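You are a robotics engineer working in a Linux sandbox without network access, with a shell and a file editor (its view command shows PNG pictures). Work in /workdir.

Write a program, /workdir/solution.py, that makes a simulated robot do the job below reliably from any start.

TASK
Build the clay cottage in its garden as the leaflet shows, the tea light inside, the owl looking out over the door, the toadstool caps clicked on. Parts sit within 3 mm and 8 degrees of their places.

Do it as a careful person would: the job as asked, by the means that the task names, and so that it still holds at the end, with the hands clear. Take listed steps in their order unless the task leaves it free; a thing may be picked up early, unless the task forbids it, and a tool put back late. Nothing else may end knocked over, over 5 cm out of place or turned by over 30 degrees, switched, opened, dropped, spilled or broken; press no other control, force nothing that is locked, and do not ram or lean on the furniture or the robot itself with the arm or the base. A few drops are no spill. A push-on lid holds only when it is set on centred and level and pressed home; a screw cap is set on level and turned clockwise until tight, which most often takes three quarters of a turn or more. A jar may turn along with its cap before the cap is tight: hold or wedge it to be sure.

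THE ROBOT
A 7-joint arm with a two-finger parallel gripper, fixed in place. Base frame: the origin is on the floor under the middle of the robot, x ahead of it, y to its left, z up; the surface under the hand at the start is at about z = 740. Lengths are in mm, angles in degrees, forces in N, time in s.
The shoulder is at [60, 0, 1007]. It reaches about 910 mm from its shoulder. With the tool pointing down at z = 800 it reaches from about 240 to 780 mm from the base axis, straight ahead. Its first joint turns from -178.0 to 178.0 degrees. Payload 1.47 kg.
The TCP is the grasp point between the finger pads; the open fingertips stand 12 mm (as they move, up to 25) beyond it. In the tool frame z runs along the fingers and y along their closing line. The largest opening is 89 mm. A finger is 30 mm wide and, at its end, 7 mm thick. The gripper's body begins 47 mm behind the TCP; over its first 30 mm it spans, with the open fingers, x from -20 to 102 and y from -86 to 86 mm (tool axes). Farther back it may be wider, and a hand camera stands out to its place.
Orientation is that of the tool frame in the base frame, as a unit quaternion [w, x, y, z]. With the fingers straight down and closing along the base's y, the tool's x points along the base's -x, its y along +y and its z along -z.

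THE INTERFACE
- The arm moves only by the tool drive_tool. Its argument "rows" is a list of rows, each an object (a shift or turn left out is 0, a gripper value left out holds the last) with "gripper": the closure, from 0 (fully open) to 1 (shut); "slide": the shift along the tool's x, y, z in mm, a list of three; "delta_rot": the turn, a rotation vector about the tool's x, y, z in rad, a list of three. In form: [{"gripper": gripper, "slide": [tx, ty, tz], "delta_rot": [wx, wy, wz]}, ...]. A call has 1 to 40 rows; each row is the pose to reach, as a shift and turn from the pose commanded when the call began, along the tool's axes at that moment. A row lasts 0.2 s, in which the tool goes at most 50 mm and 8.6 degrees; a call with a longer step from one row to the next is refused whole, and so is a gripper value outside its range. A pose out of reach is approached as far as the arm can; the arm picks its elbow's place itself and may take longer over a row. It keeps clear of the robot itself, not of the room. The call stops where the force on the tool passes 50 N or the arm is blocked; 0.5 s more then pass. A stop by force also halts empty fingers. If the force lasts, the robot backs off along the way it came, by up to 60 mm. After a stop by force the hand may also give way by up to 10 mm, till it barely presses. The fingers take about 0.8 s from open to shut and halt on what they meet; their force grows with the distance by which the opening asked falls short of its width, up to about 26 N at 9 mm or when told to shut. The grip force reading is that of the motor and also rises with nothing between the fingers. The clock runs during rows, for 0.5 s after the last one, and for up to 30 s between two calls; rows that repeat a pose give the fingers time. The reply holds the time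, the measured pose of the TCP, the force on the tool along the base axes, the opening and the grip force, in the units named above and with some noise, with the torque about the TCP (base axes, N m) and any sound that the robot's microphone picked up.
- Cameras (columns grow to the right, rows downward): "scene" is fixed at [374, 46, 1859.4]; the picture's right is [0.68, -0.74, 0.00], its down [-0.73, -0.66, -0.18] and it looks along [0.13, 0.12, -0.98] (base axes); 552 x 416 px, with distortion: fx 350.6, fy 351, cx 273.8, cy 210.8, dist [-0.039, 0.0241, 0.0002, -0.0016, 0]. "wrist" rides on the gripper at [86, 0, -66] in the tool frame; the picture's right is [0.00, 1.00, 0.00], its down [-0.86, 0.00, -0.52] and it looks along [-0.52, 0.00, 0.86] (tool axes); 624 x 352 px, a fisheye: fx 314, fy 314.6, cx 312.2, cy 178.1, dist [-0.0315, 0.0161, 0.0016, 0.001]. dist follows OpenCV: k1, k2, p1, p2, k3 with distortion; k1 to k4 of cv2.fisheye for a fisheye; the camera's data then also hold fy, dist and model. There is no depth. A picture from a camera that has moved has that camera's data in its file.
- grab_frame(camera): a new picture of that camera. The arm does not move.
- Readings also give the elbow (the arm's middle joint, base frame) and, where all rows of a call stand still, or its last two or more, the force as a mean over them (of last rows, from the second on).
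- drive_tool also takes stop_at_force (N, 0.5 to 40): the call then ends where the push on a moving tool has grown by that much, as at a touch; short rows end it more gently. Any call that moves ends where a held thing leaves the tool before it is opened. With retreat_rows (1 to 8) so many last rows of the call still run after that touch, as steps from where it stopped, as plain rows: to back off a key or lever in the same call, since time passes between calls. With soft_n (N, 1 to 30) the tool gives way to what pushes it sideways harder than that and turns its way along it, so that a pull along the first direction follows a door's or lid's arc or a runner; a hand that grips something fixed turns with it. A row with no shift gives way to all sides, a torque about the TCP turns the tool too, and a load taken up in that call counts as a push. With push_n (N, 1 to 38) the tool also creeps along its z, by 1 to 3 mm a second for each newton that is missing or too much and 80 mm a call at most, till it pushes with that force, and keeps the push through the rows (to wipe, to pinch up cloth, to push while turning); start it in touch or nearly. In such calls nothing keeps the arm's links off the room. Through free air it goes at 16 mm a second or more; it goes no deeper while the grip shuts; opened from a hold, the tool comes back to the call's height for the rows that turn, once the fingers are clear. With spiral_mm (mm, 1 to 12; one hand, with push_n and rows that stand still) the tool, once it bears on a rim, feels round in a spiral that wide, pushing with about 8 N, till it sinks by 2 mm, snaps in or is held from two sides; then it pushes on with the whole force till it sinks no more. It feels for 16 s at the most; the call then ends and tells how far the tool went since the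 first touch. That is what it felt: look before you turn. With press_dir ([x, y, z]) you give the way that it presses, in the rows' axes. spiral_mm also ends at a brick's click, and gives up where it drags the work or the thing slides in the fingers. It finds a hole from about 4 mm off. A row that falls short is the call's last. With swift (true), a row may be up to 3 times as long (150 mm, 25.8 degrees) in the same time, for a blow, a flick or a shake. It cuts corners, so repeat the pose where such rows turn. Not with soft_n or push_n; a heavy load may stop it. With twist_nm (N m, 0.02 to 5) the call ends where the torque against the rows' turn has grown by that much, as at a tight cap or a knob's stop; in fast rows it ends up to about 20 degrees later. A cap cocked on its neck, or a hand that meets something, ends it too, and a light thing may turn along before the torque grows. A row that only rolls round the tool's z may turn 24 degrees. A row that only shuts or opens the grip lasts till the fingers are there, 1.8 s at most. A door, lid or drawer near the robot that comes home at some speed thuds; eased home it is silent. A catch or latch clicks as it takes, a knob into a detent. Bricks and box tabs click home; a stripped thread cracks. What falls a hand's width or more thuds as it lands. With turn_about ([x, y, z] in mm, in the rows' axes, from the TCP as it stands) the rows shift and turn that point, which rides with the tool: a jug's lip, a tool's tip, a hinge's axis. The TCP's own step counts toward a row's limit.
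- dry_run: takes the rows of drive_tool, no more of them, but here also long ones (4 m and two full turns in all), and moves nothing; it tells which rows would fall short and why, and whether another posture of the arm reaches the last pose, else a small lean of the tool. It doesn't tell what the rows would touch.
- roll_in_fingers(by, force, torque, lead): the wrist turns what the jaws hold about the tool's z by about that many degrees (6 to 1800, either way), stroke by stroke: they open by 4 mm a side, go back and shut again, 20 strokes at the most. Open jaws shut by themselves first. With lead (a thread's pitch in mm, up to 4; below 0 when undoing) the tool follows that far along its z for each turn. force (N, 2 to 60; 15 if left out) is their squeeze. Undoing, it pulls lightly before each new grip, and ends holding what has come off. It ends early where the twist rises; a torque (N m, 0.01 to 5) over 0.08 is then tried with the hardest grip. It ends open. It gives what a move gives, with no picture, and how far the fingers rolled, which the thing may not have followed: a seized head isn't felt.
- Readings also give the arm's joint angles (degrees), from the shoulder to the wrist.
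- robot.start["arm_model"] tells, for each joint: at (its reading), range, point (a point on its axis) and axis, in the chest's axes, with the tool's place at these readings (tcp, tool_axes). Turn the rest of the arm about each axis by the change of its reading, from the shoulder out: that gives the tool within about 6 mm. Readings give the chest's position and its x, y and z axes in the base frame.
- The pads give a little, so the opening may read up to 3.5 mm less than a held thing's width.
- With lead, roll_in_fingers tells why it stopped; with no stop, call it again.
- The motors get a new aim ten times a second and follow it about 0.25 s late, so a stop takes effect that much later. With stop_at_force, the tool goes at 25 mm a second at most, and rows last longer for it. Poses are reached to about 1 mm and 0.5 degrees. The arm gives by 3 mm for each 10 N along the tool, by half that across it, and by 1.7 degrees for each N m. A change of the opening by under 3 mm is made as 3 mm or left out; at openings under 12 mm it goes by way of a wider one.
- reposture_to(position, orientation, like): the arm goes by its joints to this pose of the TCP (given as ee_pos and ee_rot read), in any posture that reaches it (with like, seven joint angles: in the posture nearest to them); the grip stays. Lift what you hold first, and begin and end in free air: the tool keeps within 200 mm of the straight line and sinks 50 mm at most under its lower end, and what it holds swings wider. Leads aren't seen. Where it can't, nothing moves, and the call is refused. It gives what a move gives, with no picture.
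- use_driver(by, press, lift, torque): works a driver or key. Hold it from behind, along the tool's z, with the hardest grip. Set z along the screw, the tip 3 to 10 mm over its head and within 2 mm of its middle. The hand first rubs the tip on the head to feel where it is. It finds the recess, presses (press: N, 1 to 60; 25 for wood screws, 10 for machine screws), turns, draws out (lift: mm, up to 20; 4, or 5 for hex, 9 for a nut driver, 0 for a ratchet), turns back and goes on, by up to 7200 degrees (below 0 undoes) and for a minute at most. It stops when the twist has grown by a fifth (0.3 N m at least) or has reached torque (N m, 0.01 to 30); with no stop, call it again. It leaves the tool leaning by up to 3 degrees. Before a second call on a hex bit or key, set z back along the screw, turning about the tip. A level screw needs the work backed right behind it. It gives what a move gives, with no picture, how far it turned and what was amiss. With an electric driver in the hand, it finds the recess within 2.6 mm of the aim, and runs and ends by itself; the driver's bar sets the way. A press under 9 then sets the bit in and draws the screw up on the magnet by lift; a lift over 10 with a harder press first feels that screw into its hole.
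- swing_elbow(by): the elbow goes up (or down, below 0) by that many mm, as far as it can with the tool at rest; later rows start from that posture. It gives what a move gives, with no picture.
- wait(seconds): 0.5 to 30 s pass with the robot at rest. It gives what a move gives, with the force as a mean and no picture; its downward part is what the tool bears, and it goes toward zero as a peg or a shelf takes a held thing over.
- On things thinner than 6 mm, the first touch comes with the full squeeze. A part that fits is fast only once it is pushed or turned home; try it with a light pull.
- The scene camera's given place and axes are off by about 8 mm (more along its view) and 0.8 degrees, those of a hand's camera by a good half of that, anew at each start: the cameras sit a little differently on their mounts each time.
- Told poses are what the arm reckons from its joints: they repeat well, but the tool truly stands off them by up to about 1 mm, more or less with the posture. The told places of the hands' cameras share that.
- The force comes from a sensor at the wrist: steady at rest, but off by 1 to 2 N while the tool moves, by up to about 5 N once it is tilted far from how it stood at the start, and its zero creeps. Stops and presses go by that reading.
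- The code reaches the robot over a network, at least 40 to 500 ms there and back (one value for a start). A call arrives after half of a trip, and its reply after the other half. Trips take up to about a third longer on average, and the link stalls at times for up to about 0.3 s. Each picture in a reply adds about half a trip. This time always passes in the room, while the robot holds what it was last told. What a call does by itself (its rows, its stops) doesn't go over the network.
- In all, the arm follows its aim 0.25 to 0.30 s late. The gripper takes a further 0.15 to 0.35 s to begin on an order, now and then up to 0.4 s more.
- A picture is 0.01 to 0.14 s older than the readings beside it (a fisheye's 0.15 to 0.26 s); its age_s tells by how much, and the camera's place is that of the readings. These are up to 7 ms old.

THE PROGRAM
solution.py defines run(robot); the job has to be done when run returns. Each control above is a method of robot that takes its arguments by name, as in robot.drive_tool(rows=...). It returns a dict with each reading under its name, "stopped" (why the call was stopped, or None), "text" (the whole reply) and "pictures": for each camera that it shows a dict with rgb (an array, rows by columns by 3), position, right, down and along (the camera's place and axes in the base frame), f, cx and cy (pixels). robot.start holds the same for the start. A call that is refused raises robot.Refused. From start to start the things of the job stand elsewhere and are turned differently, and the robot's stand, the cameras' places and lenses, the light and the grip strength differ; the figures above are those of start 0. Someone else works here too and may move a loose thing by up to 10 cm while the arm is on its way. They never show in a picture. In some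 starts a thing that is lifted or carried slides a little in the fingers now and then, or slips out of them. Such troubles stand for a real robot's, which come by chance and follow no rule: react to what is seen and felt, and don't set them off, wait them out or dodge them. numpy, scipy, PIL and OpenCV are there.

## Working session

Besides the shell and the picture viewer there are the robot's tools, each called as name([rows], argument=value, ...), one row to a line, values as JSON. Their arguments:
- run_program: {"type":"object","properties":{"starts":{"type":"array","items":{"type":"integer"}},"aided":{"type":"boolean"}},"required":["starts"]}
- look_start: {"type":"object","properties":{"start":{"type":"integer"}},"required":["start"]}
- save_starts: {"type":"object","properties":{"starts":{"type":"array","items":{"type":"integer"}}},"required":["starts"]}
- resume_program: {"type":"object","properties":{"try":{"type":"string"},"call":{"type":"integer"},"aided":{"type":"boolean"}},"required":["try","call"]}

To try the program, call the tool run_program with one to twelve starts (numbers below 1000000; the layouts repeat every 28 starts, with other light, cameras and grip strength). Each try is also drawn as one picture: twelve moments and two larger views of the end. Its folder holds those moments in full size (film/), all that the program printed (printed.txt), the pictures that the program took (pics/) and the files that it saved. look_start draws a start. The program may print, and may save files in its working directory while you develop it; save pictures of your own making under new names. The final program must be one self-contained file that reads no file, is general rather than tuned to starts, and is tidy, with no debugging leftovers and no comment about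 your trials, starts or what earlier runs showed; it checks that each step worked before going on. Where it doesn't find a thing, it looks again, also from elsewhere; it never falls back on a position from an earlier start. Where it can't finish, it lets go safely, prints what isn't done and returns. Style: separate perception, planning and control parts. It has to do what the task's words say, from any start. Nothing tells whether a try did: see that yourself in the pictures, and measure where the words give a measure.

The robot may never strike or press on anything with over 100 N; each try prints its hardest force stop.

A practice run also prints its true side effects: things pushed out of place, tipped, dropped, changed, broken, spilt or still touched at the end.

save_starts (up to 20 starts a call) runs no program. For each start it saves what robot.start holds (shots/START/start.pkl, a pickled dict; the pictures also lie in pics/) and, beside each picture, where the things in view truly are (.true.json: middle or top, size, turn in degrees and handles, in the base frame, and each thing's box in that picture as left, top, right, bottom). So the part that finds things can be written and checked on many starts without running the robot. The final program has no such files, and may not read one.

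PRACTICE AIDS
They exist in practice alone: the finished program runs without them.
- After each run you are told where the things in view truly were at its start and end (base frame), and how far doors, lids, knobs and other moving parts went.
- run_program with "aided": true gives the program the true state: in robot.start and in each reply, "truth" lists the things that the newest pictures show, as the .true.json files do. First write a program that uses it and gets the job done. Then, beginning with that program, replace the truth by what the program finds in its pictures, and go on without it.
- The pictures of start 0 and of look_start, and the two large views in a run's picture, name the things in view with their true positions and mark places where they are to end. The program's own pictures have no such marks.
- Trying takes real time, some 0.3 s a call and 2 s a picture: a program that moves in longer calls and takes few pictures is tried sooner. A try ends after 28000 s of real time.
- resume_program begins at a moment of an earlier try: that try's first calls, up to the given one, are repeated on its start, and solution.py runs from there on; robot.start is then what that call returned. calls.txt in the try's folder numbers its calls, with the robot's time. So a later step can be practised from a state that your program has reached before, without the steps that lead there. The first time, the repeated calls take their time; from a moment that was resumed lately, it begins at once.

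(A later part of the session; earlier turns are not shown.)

```bash
cd /workdir && cat src/e_planning.py
```

```text
# ======================================================================================
# Planning: the arm's reach, room for the hand, grips and routes.
# ======================================================================================

SHOULDER = np.array([60.0, 0.0, 1007.0])
UPPER_ARM, FOREARM, WRIST_LENGTH, WRIST_OFFSET = 297.7, 351.2, 246.8, 76.0
LEAST_STRETCH, FULL_STRETCH, COLUMN_RADIUS = 160.0, 642.0, 100.0
TOOL_DOWN = turn(y=180)
LEANS = (0, 3, -3, 8, -8, 16, -16, 24, -24, 32, -32, 40, -40, 48, -48)
HOVER, CRUISING_HEIGHT, TURN_PER_ROW, STAGING_COST = 8.0, 130.0, 7.5, 5.0


class Posture:
    """How the arm stands for each of some tool poses, with its elbow up."""

    def __init__(self, poses):
        tcp, sideways, axis = poses[:, :3, 3] - SHOULDER, poses[:, :3, 0], poses[:, :3, 2]
        outward = unit(tcp - (tcp * axis).sum(1, keepdims=True) * axis)
        wrist = tcp - WRIST_LENGTH * axis - WRIST_OFFSET * outward
        stretch = np.linalg.norm(wrist, axis=1, keepdims=True)
        along = (UPPER_ARM ** 2 + stretch ** 2 - FOREARM ** 2) / (2 * stretch)
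        upward = unit((0, 0, 1) - wrist * wrist[:, 2:] / stretch ** 2)
        elbow = wrist * along / stretch + upward * np.sqrt(np.maximum(UPPER_ARM ** 2 - along ** 2, 0))
        self.links = SHOULDER + np.stack([elbow + share * (wrist - elbow) for share in np.linspace(0, 1, 6)], 1)
        self.twist = np.degrees(np.arctan2((np.cross(outward, sideways) * axis).sum(1), (outward * sideways).sum(1)))
        self.stretch = stretch[:, 0]
        self.reserve = np.minimum(FULL_STRETCH - self.stretch, np.hypot(*wrist[:, :2].T) - LEAST_STRETCH)


def fingertip(opening):
    """How far the fingertips stand beyond the TCP."""
    return np.sqrt(55 ** 2 - (opening / 2 - 9) ** 2) - 29.9


def finger_solids(opening):
    """Each finger is a pad, a rib and two links, given here outwards from the pad's face and back from its tip."""
    knuckle = 54 - 0.14 * opening
    linkage = [(0, 39), (13.5, 39), (28, 53), (knuckle, 60), (knuckle, 73), (knuckle - 10, 95), (0, 95)]
    solids = [box(32, (0, 7.5), (0, 45)), box(20, (0, 13.5), (10, 45)), box(34, (0, 15), (38, 80)),
              slab(linkage, (-10, 10))[:, (1, 0, 2)]]
    return [(solid + (0, opening / 2, -fingertip(opening))) * (1, side, -1) for solid in solids for side in (-1, 1)]


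def surface(corners, spacing):
    """Points all over a convex solid."""
    points = [corners]
    for triangle in corners[ConvexHull(corners).simplices]:
        count = int(2 * np.linalg.norm(np.ptp(triangle, axis=0)) / spacing) + 1
        shares = np.array([(i, j, count - i - j) for i in range(count + 1) for j in range(count + 1 - i)])
        points.append(shares @ triangle / count)
    points = np.vstack(points)
    outermost = points[np.argsort(-np.linalg.norm(points - corners.mean(0), axis=1))]
    return outermost[np.unique(np.floor(outermost / spacing), axis=0, return_index=True)[1]]


@functools.lru_cache
def housing_points():
    """The gripper's body, its camera, its connector, its flange and the wrist."""
    solids = [np.vstack([box(42, 90, (-47, -46)), box(44, 100, (-60, -55)), box(60, 100, (-110, -100))]),
              box((20, 114), 76, (-100, -44)), box((-56, 0), 39, (-138, -80)),
              lathe([(78, -165), (78, -105)]), lathe([(102, -290), (102, -160)])]
    return np.vstack([surface(solid, 10) for solid in solids])


@functools.lru_cache
def hand_points(opening):
    """Points all over the hand, in the tool frame."""
    return np.vstack([surface(solid, 6) for solid in finger_solids(opening)] + [housing_points()])


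class Terrain:
    """The heights of the bodies on the table. What clears it also clears it from any higher place."""

    MARGINS = (1, 3, 6, 12)
    LINK_RADIUS = 64

    def __init__(self, bodies):
        patches = [body.relief for body in bodies] or [(np.zeros(2, int), np.zeros((1, 1), np.float32))]
        self.origin = np.min([corner for corner, _ in patches], 0) - self.LINK_RADIUS
        far = np.max([corner + heights.shape for corner, heights in patches], 0) + self.LINK_RADIUS
        ground = np.zeros(far - self.origin, np.float32)
        for corner, heights in patches:
            x, y = corner - self.origin
            area = ground[x:x + heights.shape[0], y:y + heights.shape[1]]
            np.maximum(area, heights, out=area)
        self.layers = np.stack([self._widen(ground, margin, cv2.MORPH_ELLIPSE) for margin in self.MARGINS], -1)
        self.link_layer = self._widen(ground, self.LINK_RADIUS, cv2.MORPH_RECT)

    @staticmethod
    def _widen(ground, margin, outline):
        cells = 2 * int(np.ceil(margin / CELL)) + 1
        widened = cv2.dilate(ground, cv2.getStructuringElement(outline, (cells, cells)))
        return widened + margin * (widened > TABLE_Z + PLATE_TOP + 1)

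    def _cells(self, points):
        cells = np.rint(points[..., :2] / CELL).astype(int) - self.origin
        return tuple(np.clip(cells[..., i], 0, self.link_layer.shape[i] - 1) for i in (0, 1))

    def room(self, poses, points):
        """For each pose, the widest margin by which points that ride with it clear the bodies; 0 if by none."""
        result = []
        for pose in poses:
            world = apply(pose, points)
            clear = (world[:, 2:] >= self.layers[self._cells(world)]).all(0)
            free = world[:, 2].min() > TABLE_Z + 0.5 and np.hypot(*(world - SHOULDER)[:, :2].T).min() > COLUMN_RADIUS
            result.append(max(np.array(self.MARGINS) * clear) * free)
        return np.array(result)

    def admits(self, posture, slack=0):
        """For each pose of a posture, whether the arm reaches it with its forearm clear."""
        floor = np.maximum(self.link_layer[self._cells(posture.links)], TABLE_Z + self.LINK_RADIUS)
        return (posture.reserve > -slack) & (posture.links[..., 2] >= floor).all(1)


def pose_costs(poses, lift, terrain, points):
    """How awkward it is to bring the hand straight down by lift to each pose; infinite where it can't be done."""
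    poses = np.asarray(poses)
    below, above = Posture(poses), Posture(raised(poses, lift))
    able = np.flatnonzero(terrain.admits(below) & (above.reserve > 0))
    room, twist = terrain.room(poses[able], points), np.abs(below.twist[able])
    costs = np.full(len(poses), np.inf)
    costs[able] = (np.where(room > 0, 12 / np.maximum(room, 1) - 1, np.inf)
                   + np.maximum(20 - above.reserve[able], 0) / 8 + np.maximum(twist - 155, 0) / 8 + twist / 400)
    return costs


@dataclass
class Grip:
    """A way to hold a part: the tool's pose in the part's frame, the width there, and what speaks against it."""
    tool: np.ndarray
    width: float
    depth: float
    cost: float

    def opening(self, gap):
        return min(self.width + 2 * gap, FULL_OPENING)


@functools.lru_cache
def grips_of(name):
    """The fingers come from above, or lean about their closing line with a corner of the pad leading."""
    grips, shape = [], SHAPES[name]
    for hold in HOLDS[name]:
        for heading, offset, lean in itertools.product(hold.headings, hold.offsets, LEANS):
            sine, cosine = abs(np.sin(np.radians(lean))), np.cos(np.radians(lean))
            from_side = min(16, hold.span / 4 / max(sine, 1e-6))
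            from_tip = (hold.span / 2 - from_side * sine) / cosine
            aside = np.sign(lean) * (16 - from_side)
            tool = (turn(z=heading) @ shift(offset, 0, hold.lowest + hold.span / 2) @ turn(y=lean) @ TOOL_DOWN
                    @ shift(x=aside, z=from_tip - fingertip(hold.width)))
            on_pads = abs(offset - aside) < hold.length / 2 + 10 or not offset
            if on_pads and shape.distance(apply(tool, hand_points(hold.width + 4))).min() > 0:
                cost = hold.cost + abs(lean) / 8 + abs(offset) / 8
                grips.append(Grip(tool, hold.width, shape.high[2] - hold.lowest, cost))
    return sorted(grips, key=lambda grip: grip.cost)


@dataclass
class Transfer:
    """A grip, the part's poses where it is taken and set down, and how far the pads tip it over as they close."""
    grip: Grip
    source: np.ndarray
    target: np.ndarray
    tip: float
    opening: float
    cost: float

    def tool_at(self, pose):
        return pose @ turn(x=self.tip) @ self.grip.tool


def alike(name, pose):
    """All the poses in which a part looks as it does in this one."""
    return [pose @ turn(z=angle) for angle in range(0, 360, SYMMETRY[name])]


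def plan_transfer(part, targets, depth, terrain, tips=(0,)):
    """The least awkward way to bring a part down by depth into one of the target poses, or None."""
    sources = alike(part.name, part.pose)
    targets = [pose for target in targets for pose in alike(part.name, target)]
    best = None
    for tip, grip in itertools.product(tips, grips_of(part.name)):
        cost = grip.cost + abs(tip)
        if best and cost >= best.cost:
            continue
        opening = grip.opening(TAKING_GAP + abs(np.sin(np.radians(tip))) * part.shape.high[2])
        taking = pose_costs([pose @ turn(x=tip) @ grip.tool for pose in sources], grip.depth, terrain, hand_points(opening))
        if np.isfinite(taking.min()):
            setting = pose_costs([pose @ grip.tool for pose in targets], depth + HOVER, terrain,
                                 hand_points(grip.opening(RELEASE_GAP)))
            cost += taking.min() + setting.min()
            if cost < (best.cost if best else np.inf):
                best = Transfer(grip, sources[taking.argmin()], targets[setting.argmin()], tip, opening, cost)
    return best


def plan_staging(part, places, target, depth, terrain, tips):
    """The first half of a transfer by way of a free place on the table, with the cost of both halves; or None."""
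    for x, y, _ in places:
        poses = [on_table(x, y, yaw) for yaw in range(0, SYMMETRY[part.name], 30)]
        first = plan_transfer(part, poses, 0, terrain, tips)
        second = first and plan_transfer(part.at(first.target), [target], depth, terrain)
        if second:
            first.cost += second.cost + STAGING_COST
            return first
    return None


def plan_press(part, terrain):
    """The tool's pose with its shut fingertips on top of a part, or None."""
    top = part.pose @ shift(z=part.shape.high[2])
    options = list(itertools.product(range(0, 360, 15), (0, 8, -8, 16, -16)))
    poses = [top @ turn(z=heading) @ turn(y=lean) @ TOOL_DOWN @ shift(z=-fingertip(0)) for heading, lean in options]
    costs = pose_costs(poses, HOVER, terrain, hand_points(0)) + [abs(lean) / 2 for _, lean in options]
    return poses[costs.argmin()] if np.isfinite(costs.min()) else None


def azimuth_of(point):
    return np.degrees(np.arctan2(*(point - SHOULDER)[1::-1]))


def from_polar(azimuth, radius, z, lean_x, lean_y, twist):
    """A tool pose from its place about the shoulder, its lean there, and its twist."""
    return (shift(*SHOULDER[:2]) @ turn(z=azimuth) @ shift(radius, 0, z) @ turn(lean_x, lean_y) @ turn(x=180)
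            @ turn(z=twist))


def to_polar(pose, wrist_angle):
    """The numbers for from_polar; the twist is counted on the same side of the wrist's stop as wrist_angle."""
    azimuth = azimuth_of(pose[:3, 3])
    local = turn(z=-azimuth) @ shift(*-SHOULDER[:2]) @ pose
    lean = unit(np.cross((0, 0, -1), local[:3, 2])) * (180 - tilt_of(local))
    twist = yaw_of(turn(x=180) @ turn(*-lean) @ local)
    return np.array([azimuth, local[0, 3], local[2, 3], *lean[:2], wrist_angle + wrap(twist - wrist_angle)])


def within_reach(pose):
    """The pose, drawn in towards the shoulder if the arm is too short for it."""
    inward = unit((SHOULDER - pose[:3, 3]) * (1, 1, 0))
    for _ in range(6):
        pose = shift(*inward * max(Posture(pose[None]).stretch[0] - FULL_STRETCH, 0)) @ pose
    return pose


def rise(pose, top):
    """The way straight up from a pose, as far as the arm's length allows."""
    heights = np.linspace(0, top - pose[2, 3], int((top - pose[2, 3]) / 15) + 2)[1:]
    return [pose] + [within_reach(raised(pose, height)) for height in heights]


def plan_route(start, wrist_angle, goal, terrain, points):
    """Three legs, up, round the shoulder and down, on which points that ride with the tool stay clear; or None."""
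    hanging = max(pose[2, 3] - apply(pose, points)[:, 2].min() for pose in (start, goal))
    distance = np.linalg.norm(goal[:2, 3] - start[:2, 3])
    lowest = max(start[2, 3], goal[2, 3], TABLE_Z + hanging + min(distance, CRUISING_HEIGHT))
    for extra, detour in itertools.product((0, 25, 60, 110, 170, 250), (0, 100, 200)):
        up, down = rise(start, lowest + extra), rise(goal, lowest + extra)[::-1]
        first, last = to_polar(up[-1], wrist_angle), to_polar(down[0], Posture(goal[None]).twist[0])
        shares = np.linspace(0, 1, int(max(np.abs(last - first) * (1, 0.1, 0.1, 0.5, 0.5, 0.25)) + detour / 5) + 2)
        across = np.array([within_reach(from_polar(*first + share * (last - first) - (0, bulge, 0, 0, 0, 0)))
                           for share, bulge in zip(shares, detour * np.sin(np.pi * shares))])
        if terrain.admits(Posture(across), slack=1).all() and terrain.room(across, points).min() >= 12:
            return [up, list(across), down]
    return None


def plan_look(point, distance, like, mount, terrain, points):
    """A tool pose from which the camera sees a point, near to a distance and to the orientation of like; or None."""
    azimuth, options = azimuth_of(point), []
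    for yaw, lean, farther, aside in itertools.product(range(-180, 180, 30), (0, 12, 24, 36, -15), (0, 30, 70, 130),
                                                       (4, 14, -4)):
        pose = turn(z=azimuth) @ turn(y=-lean) @ turn(z=yaw - azimuth) @ like
        pose[:3, 3] += point - apply(pose @ mount @ turn(x=aside), (0, 0, distance + farther))
        if (pose @ mount)[2, 2] < -0.45:
            options.append((abs(yaw) / 15 + abs(lean) / 6 + farther / 30 + abs(aside - 4) / 12, pose))
    poses = np.array([pose for _, pose in sorted(options, key=lambda option: option[0])])
    posture = Posture(poses)
    for pose in poses[terrain.admits(posture) & (np.abs(posture.twist) < 177)]:
        if terrain.room([pose], points)[0] >= 6:
            return pose
    return None


class Hunt:
    """Where a seat may truly lie beside the place where it was seen. Each miss rules some offsets out."""

    PITCH, PLAY, SPREAD = 0.2, 0.55, 0.9

    def __init__(self, shape):
        self.swing = np.radians(shape.high[0])
        self.offsets = np.mgrid[-14:15, -14:15, -3:4].transpose(1, 2, 3, 0) * (self.PITCH, self.PITCH, 0.25)
        self.belief = (1 + ((self.offsets / (self.SPREAD, self.SPREAD, 0.6)) ** 2).sum(-1)) ** -3

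    def likeliest(self):
        chance = ndimage.gaussian_filter(self.belief, (1.6, 1.6, 0.2 / self.swing / 0.25), mode="constant")
        x, y, yaw = self.offsets[np.unravel_index(chance.argmax(), chance.shape)]
        return shift(x, y) @ turn(z=yaw)

    def missed_at(self, offset):
        x, y, yaw = np.abs(self.offsets - (*offset[:2, 3], yaw_of(offset))).transpose(3, 0, 1, 2)
        self.belief[(x < self.PLAY) & (y + yaw * self.swing < self.PLAY)] *= 0.1


def timed(path, speed):
    """One pose for each row along a path, with a gentle start and end; speed is in mm a row."""
    steps = [difference(a, b) for a, b in zip(path, path[1:])]
    rows = [max(np.linalg.norm(s[:3]) / speed, np.linalg.norm(s[3:]) / TURN_PER_ROW, 1e-6) for s in steps]
    marks, ramp = np.r_[0, np.cumsum(rows)], 3
    count = int(np.ceil(marks[-1])) + min(ramp, int(3 * marks[-1]))
    pace = np.minimum(np.minimum(np.arange(1, count + 1), np.arange(count, 0, -1)), ramp)
    places = np.interp(np.cumsum(pace) / pace.sum() * marks[-1], marks, np.arange(len(path)))
    indices = np.minimum(places.astype(int), len(steps) - 1)
    return [path[k] @ step(steps[k] * (place - k)) for k, place in zip(indices, places)]
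```

```bash
cd /workdir && cat src/f_control.py
```

```text
# ======================================================================================
# Control: the arm, the camera, and moving about among the things.
# ======================================================================================


class Trouble(Exception):
    """Something did not go as planned."""


class OutOfReach(Trouble):
    """The arm fell short of a pose."""


class Arm:
    """Moves the tool to poses in the base frame and keeps the latest readings.

    Rows count from the commanded pose, which is never told: it is reckoned here as aim.
    """

    LAG = np.array([0.8, 0.8, 0.8, 0.33, 0.33, 0.33])

    def __init__(self, robot):
        self.robot = robot
        self._read(robot.start)
        self.aim = self.pose

    def _read(self, reply):
        self.pose = shift(*reply["ee_pos"])
        self.pose[:3, :3] = Rotation.from_quat(np.roll(reply["ee_rot"], -1)).as_matrix()
        self.opening, self.joints, self.stopped = reply["opening"], reply["joint angles"], reply["stopped"]
        self.heard, self.fell_short = reply.get("heard", ""), "out of reach" in reply["text"]
        self.force = np.array(reply["force"], float)

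    def _call(self, control, **arguments):
        try:
            self._read(control(**arguments))
        except self.robot.Refused as refusal:
            raise Trouble(f"a move was refused ({refusal})") from None

    def _reckon(self, poses):
        aim = poses[-1]
        if self.stopped:
            aim = min(poses, key=lambda pose: np.linalg.norm(difference(pose, self.pose)))
            way = unit(poses[-1][:3, 3] - poses[len(poses) // 2 - 1][:3, 3])
            aim = shift(*way * (way @ (self.pose - aim)[:3, 3])) @ aim
        lag = difference(aim, self.pose)
        self.aim = aim @ step(lag - np.clip(lag * (0.9, 0.9, 0.9, 1, 1, 1), -self.LAG, self.LAG))

    def drive(self, poses, opening=None, **options):
        """Runs one row for each pose; tells whether nothing stopped them."""
        for first in range(0, len(poses), 40):
            rows, some = [], poses[first:first + 40]
            for pose in some:
                delta = difference(self.aim, pose)
                rows.append({"slide": delta[:3].tolist(), "delta_rot": np.radians(delta[3:]).tolist()})
                if opening is not None:
                    rows[-1]["gripper"] = float(np.clip(1 - opening / 89, 0, 1))
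            self._call(self.robot.drive_tool, rows=rows, **options)
            self._reckon([self.aim] + some)
            if self.stopped:
                return False
            if self.fell_short and np.abs(difference(some[-1], self.pose)).max() > 3:
                raise OutOfReach("the arm fell short")
        return True

    def follow(self, path, speed=40.0, opening=None):
        poses = timed([self.aim] + list(path), speed)
        if not self.drive(poses + poses[-1:] * 2, opening):
            raise Trouble(f"the arm was stopped ({self.stopped})")

    def lift(self, height, speed):
        self.follow(rise(self.aim, self.aim[2, 3] + height)[1:], speed)

    def sink(self, goal, point, speed, force):
        """Feels its way straight down until a point that rides with the tool is where it would be at goal.

        Tells whether it touched something on the way.
        """
        x, y, z = apply(goal, point) - self.pose[:3, :3] @ point - self.aim[:3, 3]
        heights = np.r_[0, np.linspace(0, z, int(abs(z) / speed) + 2), z]
        return not self.drive([shift(x, y, height) @ self.aim for height in heights], stop_at_force=force)

    def set_opening(self, opening):
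        self.drive([self.aim] * 2, opening)

    def reposture(self, pose, joints):
        orientation = np.roll(Rotation.from_matrix(pose[:3, :3]).as_quat(), 1)
        self._call(self.robot.reposture_to, position=pose[:3, 3].tolist(), orientation=orientation.tolist(),
                   like=[float(angle) for angle in joints])
        self._reckon([pose])


class Camera:
    """The camera on the hand, with what has been learnt about its mount and its colours."""

    def __init__(self, robot, arm):
        self.robot, self.arm = robot, arm
        self.mount = inverse(arm.pose) @ View(robot.start["pictures"]["wrist"]).told
        self.correction, self.table = np.eye(4), tone_of(TABLE_COLOUR)

    def view(self):
        view = View(self.robot.grab_frame(camera="wrist")["pictures"]["wrist"], self.correction)
        self.arm.pose = view.told @ inverse(self.mount)
        fingers = Shape(*[(part, HOLE) for part in finger_solids(self.arm.opening)], spacing=50)
        view.hand = [Body("fingers", fingers, self.arm.pose)]
        return view

    def maps(self, views):
        return [ColourMap(view, self.table) for view in views]


class World:
    """What stands on the table, as far as it is known, and which seats have their parts."""

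    def __init__(self):
        self.standing, self.seated = [], {}

    def bodies(self, *apart):
        return [body for thing in self.standing for body in thing.with_riders() if body not in apart]

    def named(self, name):
        return next((body for body in self.bodies() if body.name == name), None)

    def loose(self, name):
        return [body for body in self.bodies(*self.seated.values()) if body.name == name]

    def missing(self, name):
        return sum(seat.name == name and seat not in self.seated for seat in SEATS) - len(self.loose(name))

    def support(self, part):
        """The body on which a part stands; None for the table."""
        return next((body for body in self.bodies() if part in body.riders), None)

    def add(self, part, support=None):
        (support.riders if support else self.standing).append(part)

    def remove(self, part):
        support = self.support(part)
        (support.riders if support else self.standing).remove(part)

    def terrain(self, *apart):
        return Terrain(self.bodies(*apart))


class Pilot:
    """Brings the hand, and the body that it holds in the tool frame, from place to place without a touch."""

    REST_RADIUS, REST_HEIGHT, MOST_WINDING = 400.0, 1110.0, 35.0

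    def __init__(self, arm, camera, world):
        self.arm, self.camera, self.world = arm, camera, world
        self.held = None

    def _points(self, opening):
        points = hand_points(round(max(self.arm.opening, opening or 0)))
        return np.vstack([points, apply(self.held.pose, self.held.shape.points)]) if self.held else points

    def _fly(self, goal, opening):
        legs = plan_route(self.arm.aim, self.arm.joints[6], goal, self.world.terrain(), self._points(opening))
        if legs is None:
            raise Trouble("there is no clear way")
        for leg, new_opening in zip(legs, (None, opening, opening)):
            if np.abs(difference(leg[0], leg[-1])).max() > 0.5 or len(leg) > 2:
                self.arm.follow(leg[1:], opening=new_opening)

    def travel(self, goal, opening=None):
        try:
            self._fly(goal, opening)
        except OutOfReach:
            self.rest()
            self._fly(goal, opening)

    def rest(self):
        """Goes up and back from the work, into a plain posture."""
        with contextlib.suppress(OutOfReach):
            self.arm.lift(max(self.REST_HEIGHT - self.arm.aim[2, 3], 1), 40.0)
        azimuth, twist = azimuth_of(self.arm.aim[:3, 3]), np.clip(self.arm.joints[6], -120, 120)
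        self.arm.reposture(from_polar(azimuth, self.REST_RADIUS, self.REST_HEIGHT, 0, 0, twist),
                           [azimuth, 0, 0, 100, 0, 80, twist])

    def unwind(self):
        """The arm's spare joint winds up as it works, and would bring the others to their stops."""
        if abs(self.arm.joints[2]) > self.MOST_WINDING:
            self.rest()

    def look_at(self, point, distance, like=None, opening=None):
        like = self.arm.aim if like is None else like
        pose = plan_look(point, distance, like, self.camera.mount, self.world.terrain(), self._points(opening))
        if pose is None:
            raise Trouble("there is no place to look from")
        self.travel(pose, opening)
        return self.camera.view()


# ======================================================================================
# Control: looking for things, and keeping the world up to date.
# ======================================================================================


class Scout:
    """Decides where to look, and enters what it sees in the world."""

    # Sweeps over the table: the azimuths, the radius, the height and the lean of the tool.
    SWEEPS = [(range(90, -61, -30), 520, 1130, -31), (range(-75, 106, 30), 600, 1110, -42),
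              (range(105, -76, -30), 400, 1110, -18)]
    FOUND, SEEN = 0.5, 0.35

    def __init__(self, pilot):
        self.pilot, self.arm, self.camera, self.world = pilot, pilot.arm, pilot.camera, pilot.world
        self.sweeps = itertools.cycle(self.SWEEPS)
        self.views = []

    def sweep(self):
        azimuths, radius, height, lean = next(self.sweeps)
        self.views = []
        for azimuth in azimuths:
            self.pilot.travel(from_polar(azimuth, radius, height, 0, lean, 0), FULL_OPENING)
            self.views.append(self.camera.view())

    def survey(self):
        """Finds the plate, learns the camera's true place from it, and then finds everything else."""
        for _ in self.SWEEPS:
            self.sweep()
            found = search("plate", self.camera.maps(self.views), [], most=2)
            note("plate", [round(float(s.score), 2) for s in found])
            if found and found[0].score > self.FOUND:
                break
        else:
            raise Trouble("the garden plate is not to be found")
        plate = found[0].body
        self.world.add(plate)
        self.camera.table = table_tone(self.views, plate)
        leaflet = search_leaflet(self.camera.maps(self.views), [plate])[0].body
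        self.world.add(leaflet)
        self.calibrate(plate)
        found = search_leaflet(self.camera.maps(self.views), [plate])
        note("leaflet", [round(float(s.score), 2) for s in found], found[0].body.pose[:2, 3], yaw_of(found[0].body.pose))
        leaflet.move_to(found[0].body.pose)
        self.find_missing()

    def calibrate(self, plate):
        views = []
        for twist, lean in ((-130, 0), (-65, -25), (0, 0), (65, -25), (130, 0)):
            like = from_polar(azimuth_of(plate.middle), 0, 0, 0, 0, twist) @ turn(y=-lean)
            views.append(self.pilot.look_at(plate.pose[:3, 3], 270, like))
        self.camera.correction, pose = calibrate_camera(views + self.views, plate)
        plate.move_to(pose)
        note("calibration", difference(np.eye(4), self.camera.correction), pose[:3, 3], yaw_of(pose))

    def find_missing(self):
        maps = self.camera.maps(self.views)
        if not self.world.named("rack"):
            found = search("rack", maps, self.world.bodies())
            note("rack", [round(float(s.score), 2) for s in found])
            if found and found[0].score > 0.3:
                rack = found[0].body
                rack.riders = [Body(name, SHAPES[name], rack.pose @ shift(0, slot * RACK_PITCH, RACK_FLOOR))
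                               for name, slot in RACKED]
                self.world.add(rack)
        for name in dict.fromkeys(LOOSE + [name for name, _ in RACKED]):
            count = self.world.missing(name)
            if count > 0:
                found = search(name, maps, self.world.bodies())
                note(name, [round(float(s.score), 2) for s in found], found[0].body.pose[:2, 3] if found else "")
                for sighting in found[:count]:
                    if sighting.score > self.FOUND:
                        self.world.add(sighting.body)

    def take_stock(self):
        """Looks over the whole table again: forgets what is gone from its place, and finds it anew."""
        self.sweep()
        maps = self.camera.maps(self.views)
        for body in list(self.world.standing):
            if body.name == "leaflet":
                continue
            sighting = confirm(body, maps, self.world.bodies(body))
            note("stock", body.name, round(float(sighting.score), 2))
            if sighting.score < self.FOUND and body.name in ("plate", "rack"):
                sighting = max([sighting] + search(body.name, maps, self.world.bodies(*body.with_riders())),
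                               key=lambda sighting: sighting.score)
            if sighting.score > self.FOUND:
                body.move_to(sighting.body.pose)
            elif body.name not in ("plate", "rack"):
                self.world.remove(body)
        self.find_missing()

    def free_places(self, part):
        """Places near the plate where the table is bare and leaves room for a part and the fingers."""
        plate = self.world.named("plate")
        azimuth = azimuth_of(plate.middle)
        places = np.array([from_polar(azimuth + side, radius, TABLE_Z, 0, 0, 0)[:3, 3]
                           for side in range(-75, 76, 5) for radius in (380, 440, 500, 560)])
        disc = lathe([(share * (part.shape.radius + 35), 0) for share in (0.4, 0.8, 1.2, 1.6, 2)])
        bare = table_plan(self.camera.maps(self.views), lambda m: m.bare, places[:, None] + disc).mean(1)
        room = self.world.terrain(part).room([shift(*place) for place in places], disc + (0, 0, 1))
        places = places[(bare > 0.8) & (room >= 12)]
        return places[np.argsort(np.linalg.norm(places - part.middle, axis=1))][:6]

    def fit(self, body, view, sigmas, spans=None, frame=None):
        fit = fit_body([view], body, self.world.bodies(body), sigmas, spans, frame)
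        frame = body.pose if frame is None else frame
        note("  fit", body.name, difference(frame, fit.pose @ inverse(body.pose) @ frame), round(fit.score, 2), fit.count)
        return fit

    def follow_up(self, body, view, reach):
        """Corrects a body's place within reach of where it is thought to be; tells whether the view shows it."""
        turning = 0 if SYMMETRY[body.name] == ROUND else min(8.0, 80 * reach / body.shape.radius)
        fit = self.fit(body, view, (reach, reach, 0.1, 0.02, 0.02, turning), (reach, reach, 0, 0, 0, turning))
        if fit.score > self.SEEN:
            body.move_to(fit.pose)
        return fit.score > self.SEEN

    def close_ups(self, part, like, opening):
        """Views of a part from nearby, from one side after the other."""
        for turned in (0, 50, -50):
            yield self.pilot.look_at(part.middle, 130 + part.shape.radius, turn(z=turned) @ like, max(opening, 50))

    def pinpoint(self, part, like, opening):
        """Finds exactly where a part stands, or forgets it if it is gone."""
        rack = self.world.named("rack")
        for view in self.close_ups(part, like, opening):
            if self.world.support(part) is not rack or not rack:
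                if self.follow_up(part, view, 6):
                    return
            elif self.follow_up(rack, view, 5):
                fit = self.fit(part, view, (0.5, 0.2, 0.02, 0.02, 0.02, 0.05))
                if fit.score > self.SEEN:
                    part.move_to(fit.pose)
                    return
        if not self.world.support(part):
            self.world.remove(part)
        raise Trouble(f"the {part.name} is not where it was")

    def still_there(self, part):
        return self.fit(part, self.camera.view(), (0.5, 0.5, 0.3, 0.05, 0.05, 0.3)).score > self.SEEN

    def shows_seated(self, part):
        """Whether any of a few close views shows a part in its seat."""
        for view in self.close_ups(part, self.arm.aim, self.arm.opening):
            self.follow_up(self.world.named("plate"), view, 2)
            turning = SYMMETRY[part.name] != ROUND
            self.fit(part, view, (3, 3, 3, 3, 3, 3 * turning), (3, 3, 0, 0, 0, 0))
            fit = self.fit(part, view, (0.3, 0.3, 0.02, 0.02, 0.02, 0.2 * turning))
            if fit.score > self.SEEN:
                part.move_to(fit.pose)
                return True
        return False


# ======================================================================================
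# Control: the work itself.
# ======================================================================================


@dataclass
class Load:
    """A part in the hand: its grip, where it came from, and how it first looked and felt between the pads."""
    part: Body
    grip: Grip
    support: Body
    origin: np.ndarray
    felt: np.ndarray
    seen: np.ndarray
    opening: float


class Builder:
    """Puts the kit together, part by part."""

    ATTEMPTS, PROBES, RACK_DEPTH = 6, 30, 8.0
    IN_HAND, SLIDE = (4, 0.5, 4, 0.2, 6, 0.1), (8, 0, 8, 0, 12, 0)

    def __init__(self, robot):
        self.arm, self.world = Arm(robot), World()
        self.camera = Camera(robot, self.arm)
        self.pilot = Pilot(self.arm, self.camera, self.world)
        self.scout = Scout(self.pilot)
        self.load, self.done = None, []

    def build(self):
        self.scout.survey()
        for seat in SEATS:
            self.fill(seat)
            self.done.append(seat)

    def fill(self, seat):
        for attempt in range(self.ATTEMPTS):
            try:
                if attempt:
                    self.put_back()
                    self.pilot.rest()
                    self.scout.take_stock()
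                while seat not in self.world.seated:
                    self.fetch(seat)
                self.inspect(seat)
                if seat.clicks:
                    self.click(self.world.seated[seat])
                return
            except Trouble as trouble:
                print(f"{seat.name}: {trouble}")
                note("TROUBLE", trouble)
        raise Trouble(f"the {seat.name} could not be put in its place")

    def fetch(self, seat):
        """Brings a part to its seat or, if no grip suits both ends of that way, to a handier place on the table."""
        host = self.world.named(seat.host)
        target = host.pose @ seat.pose
        plans = []
        for part in self.world.loose(seat.name):
            terrain = self.world.terrain(part)
            tips = (0, 3, -3, 6, -6) if self.world.support(part) else (0,)
            direct = plan_transfer(part, [target], seat.depth, terrain, tips)
            plans.append((direct, part, host))
            if not direct or direct.cost > 2 * STAGING_COST:
                plans.append((plan_staging(part, self.scout.free_places(part), target, seat.depth, terrain, tips), part, None))
        if not any(transfer for transfer, _, _ in plans):
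            raise Trouble("there is no way to grip it" if plans else "it is not to be seen")
        transfer, part, support = min((plan for plan in plans if plan[0]), key=lambda plan: plan[0].cost)
        note("==", part.name, round(transfer.cost, 1), "w", transfer.grip.width, "lean", round(180 - tilt_of(transfer.grip.tool)),
             "tip", transfer.tip, "STAGING" * (support is None), [p[0] and round(p[0].cost, 1) for p in plans], self.arm.joints)
        self.pilot.unwind()
        self.take(part, transfer)
        self.put(transfer.target, support, seat.depth if support else 0)
        if support:
            self.world.seated[seat] = part
        self.withdraw(transfer.grip)

    def take(self, part, transfer):
        grip, support = transfer.grip, self.world.support(part)
        part.move_to(transfer.source)
        for _ in range(2):
            self.scout.pinpoint(part, transfer.tool_at(part.pose), transfer.opening)
            tool = transfer.tool_at(part.pose)
            self.pilot.travel(raised(tool, grip.depth + 5), transfer.opening)
            if self.scout.still_there(part):
                break
        if self.arm.sink(tool, np.zeros(3), 3.0, 4):
            raise Trouble("the fingers met something on their way down")
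        self.arm.set_opening(0)
        note("gripped", self.arm.opening, grip.width, self.arm.force, difference(tool, self.arm.pose))
        if abs(self.arm.opening - grip.width) > 3.5:
            self.arm.set_opening(transfer.opening)
            raise Trouble("it is not between the fingers")
        self.world.remove(part)
        view = self.camera.view()
        felt = step(difference(self.arm.pose, tool) * (1, 0, 1, 0, 1, 0)) @ inverse(grip.tool)
        self.pilot.held = part.at(felt)
        self.load = Load(part, grip, support, part.pose, felt, self.hold_seen_in(view), self.arm.opening)
        self.arm.lift(12, 4.0)

    def hold_seen_in(self, view):
        """The pose in the tool frame at which a view shows the held part."""
        tool, held = self.arm.pose, self.pilot.held
        self.scout.fit(held.at(tool @ held.pose), view, (1, 0.5, 0.3, 0.1, 0.3, 0.05), None, tool)
        self.scout.fit(held.at(tool @ held.pose), view, self.IN_HAND, None, tool)
        return inverse(tool) @ self.scout.fit(held.at(tool @ held.pose), view, self.IN_HAND, self.SLIDE, tool).pose

    def check_hold(self):
        if abs(self.arm.opening - self.load.opening) > 3:
            raise Trouble("it has slipped")

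    def aim_at(self, support):
        """Looks how the part lies in the hand by now, and where its seat is."""
        self.check_hold()
        view = self.camera.view()
        slide = self.hold_seen_in(view) @ inverse(self.load.seen)
        note("slide", difference(np.eye(4), slide))
        if np.abs(difference(np.eye(4), slide)).max() > 2:
            self.pilot.held.move_to(slide @ self.load.felt)
        view.hand.append(self.pilot.held.at(self.arm.pose @ self.pilot.held.pose))
        if support:
            base = self.world.named("rack" if support.name == "rack" else "plate")
            if not self.scout.follow_up(base, view, 3):
                raise Trouble(f"the {base.name} is not where it was")
            if support is not base:
                self.scout.follow_up(support, view, 1)

    def put(self, target, support, depth):
        """Sets the held part down at a pose on a support, into guides of some depth, and opens the fingers."""
        relative = inverse(support.pose) @ target if support else target
        self.pilot.travel(raised(target, depth + HOVER + 5) @ inverse(self.pilot.held.pose))
        self.aim_at(support)
        target = support.pose @ relative if support else target
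        self.lower(target, depth)
        self.arm.set_opening(self.load.grip.opening(RELEASE_GAP))
        self.unload(target, support)

    def unload(self, pose, support):
        self.load.part.move_to(pose)
        self.world.add(self.load.part, support)
        self.load = self.pilot.held = None

    def lower(self, target, depth):
        """Feels for the way in: wherever the part lands on a rim, it is lifted and tried a little aside."""
        held = self.pilot.held
        hunt, height = Hunt(held.shape), depth + 2.0
        for probe in range(self.PROBES):
            offset = hunt.likeliest()
            goal = target @ offset @ inverse(held.pose)
            self.arm.follow([raised(goal, height + 2)], 3.0)
            self.arm.sink(raised(goal, -6), held.pose[:3, 3], 1.0, min(3 + probe / 3, 7))
            self.check_hold()
            reached = inverse(target) @ self.arm.pose @ held.pose
            note("lower", difference(np.eye(4), offset)[[0, 1, 5]], difference(np.eye(4), reached), self.arm.force, (self.arm.stopped or "")[:17], self.arm.heard)
            if reached[2, 3] < 3.0 or not depth:
                return
            if reached[2, 3] < height - 6:
                hunt = Hunt(held.shape)
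            height = reached[2, 3]
            hunt.missed_at(reached)
        raise Trouble("it does not go in")

    def withdraw(self, grip):
        self.arm.lift(grip.depth + 5, 8.0)

    def put_back(self):
        """Returns what is in the hand to where it came from; a part that has fallen is first looked for there."""
        load = self.load
        if load:
            self.arm.set_opening(0)
            if self.arm.opening > 2.5:
                load.opening = self.arm.opening
                self.put(load.origin, load.support, self.RACK_DEPTH if load.support else 0)
                self.withdraw(load.grip)
            else:
                self.unload(load.origin, load.support)

    def inspect(self, seat):
        part = self.world.seated[seat]
        if not self.scout.shows_seated(part):
            note("NOT SEEN SEATED")

    def click(self, part):
        """Presses a cap home with the shut fingertips, harder each time, until it is heard to snap."""
        tool = plan_press(part, self.world.terrain(part))
        if tool is None:
            raise Trouble("there is no room to press it")
        self.pilot.travel(raised(tool, HOVER + 4), 0)
        for force in (14, 26, 38):
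            self.arm.sink(raised(tool, -18), np.zeros(3), 1.0, force)
            note("press", force, self.arm.heard, self.arm.force, difference(tool, self.arm.pose), self.arm.stopped)
            heard = self.arm.heard
            self.arm.follow([raised(tool, 4)], 3.0)
            if heard:
                return
        raise Trouble("it does not click")

    def stand_clear(self):
        """Lets go of whatever is still held, as low as it will go, and takes the hand away."""
        with contextlib.suppress(Trouble):
            self.put_back()
        with contextlib.suppress(Trouble):
            if self.load:
                self.arm.sink(raised(self.arm.aim, TABLE_Z - self.arm.aim[2, 3]), np.zeros(3), 3.0, 4)
                self.arm.set_opening(self.load.grip.opening(RELEASE_GAP))
            self.pilot.rest()


def run(robot):
    builder = Builder(robot)
    try:
        builder.build()
    except Trouble as trouble:
        print(f"Stopped: {trouble}. Not done: {', '.join(seat.name for seat in SEATS if seat not in builder.done)}.")
    else:
        print("The cottage and its garden are built.")
    finally:
        builder.stand_clear()
```

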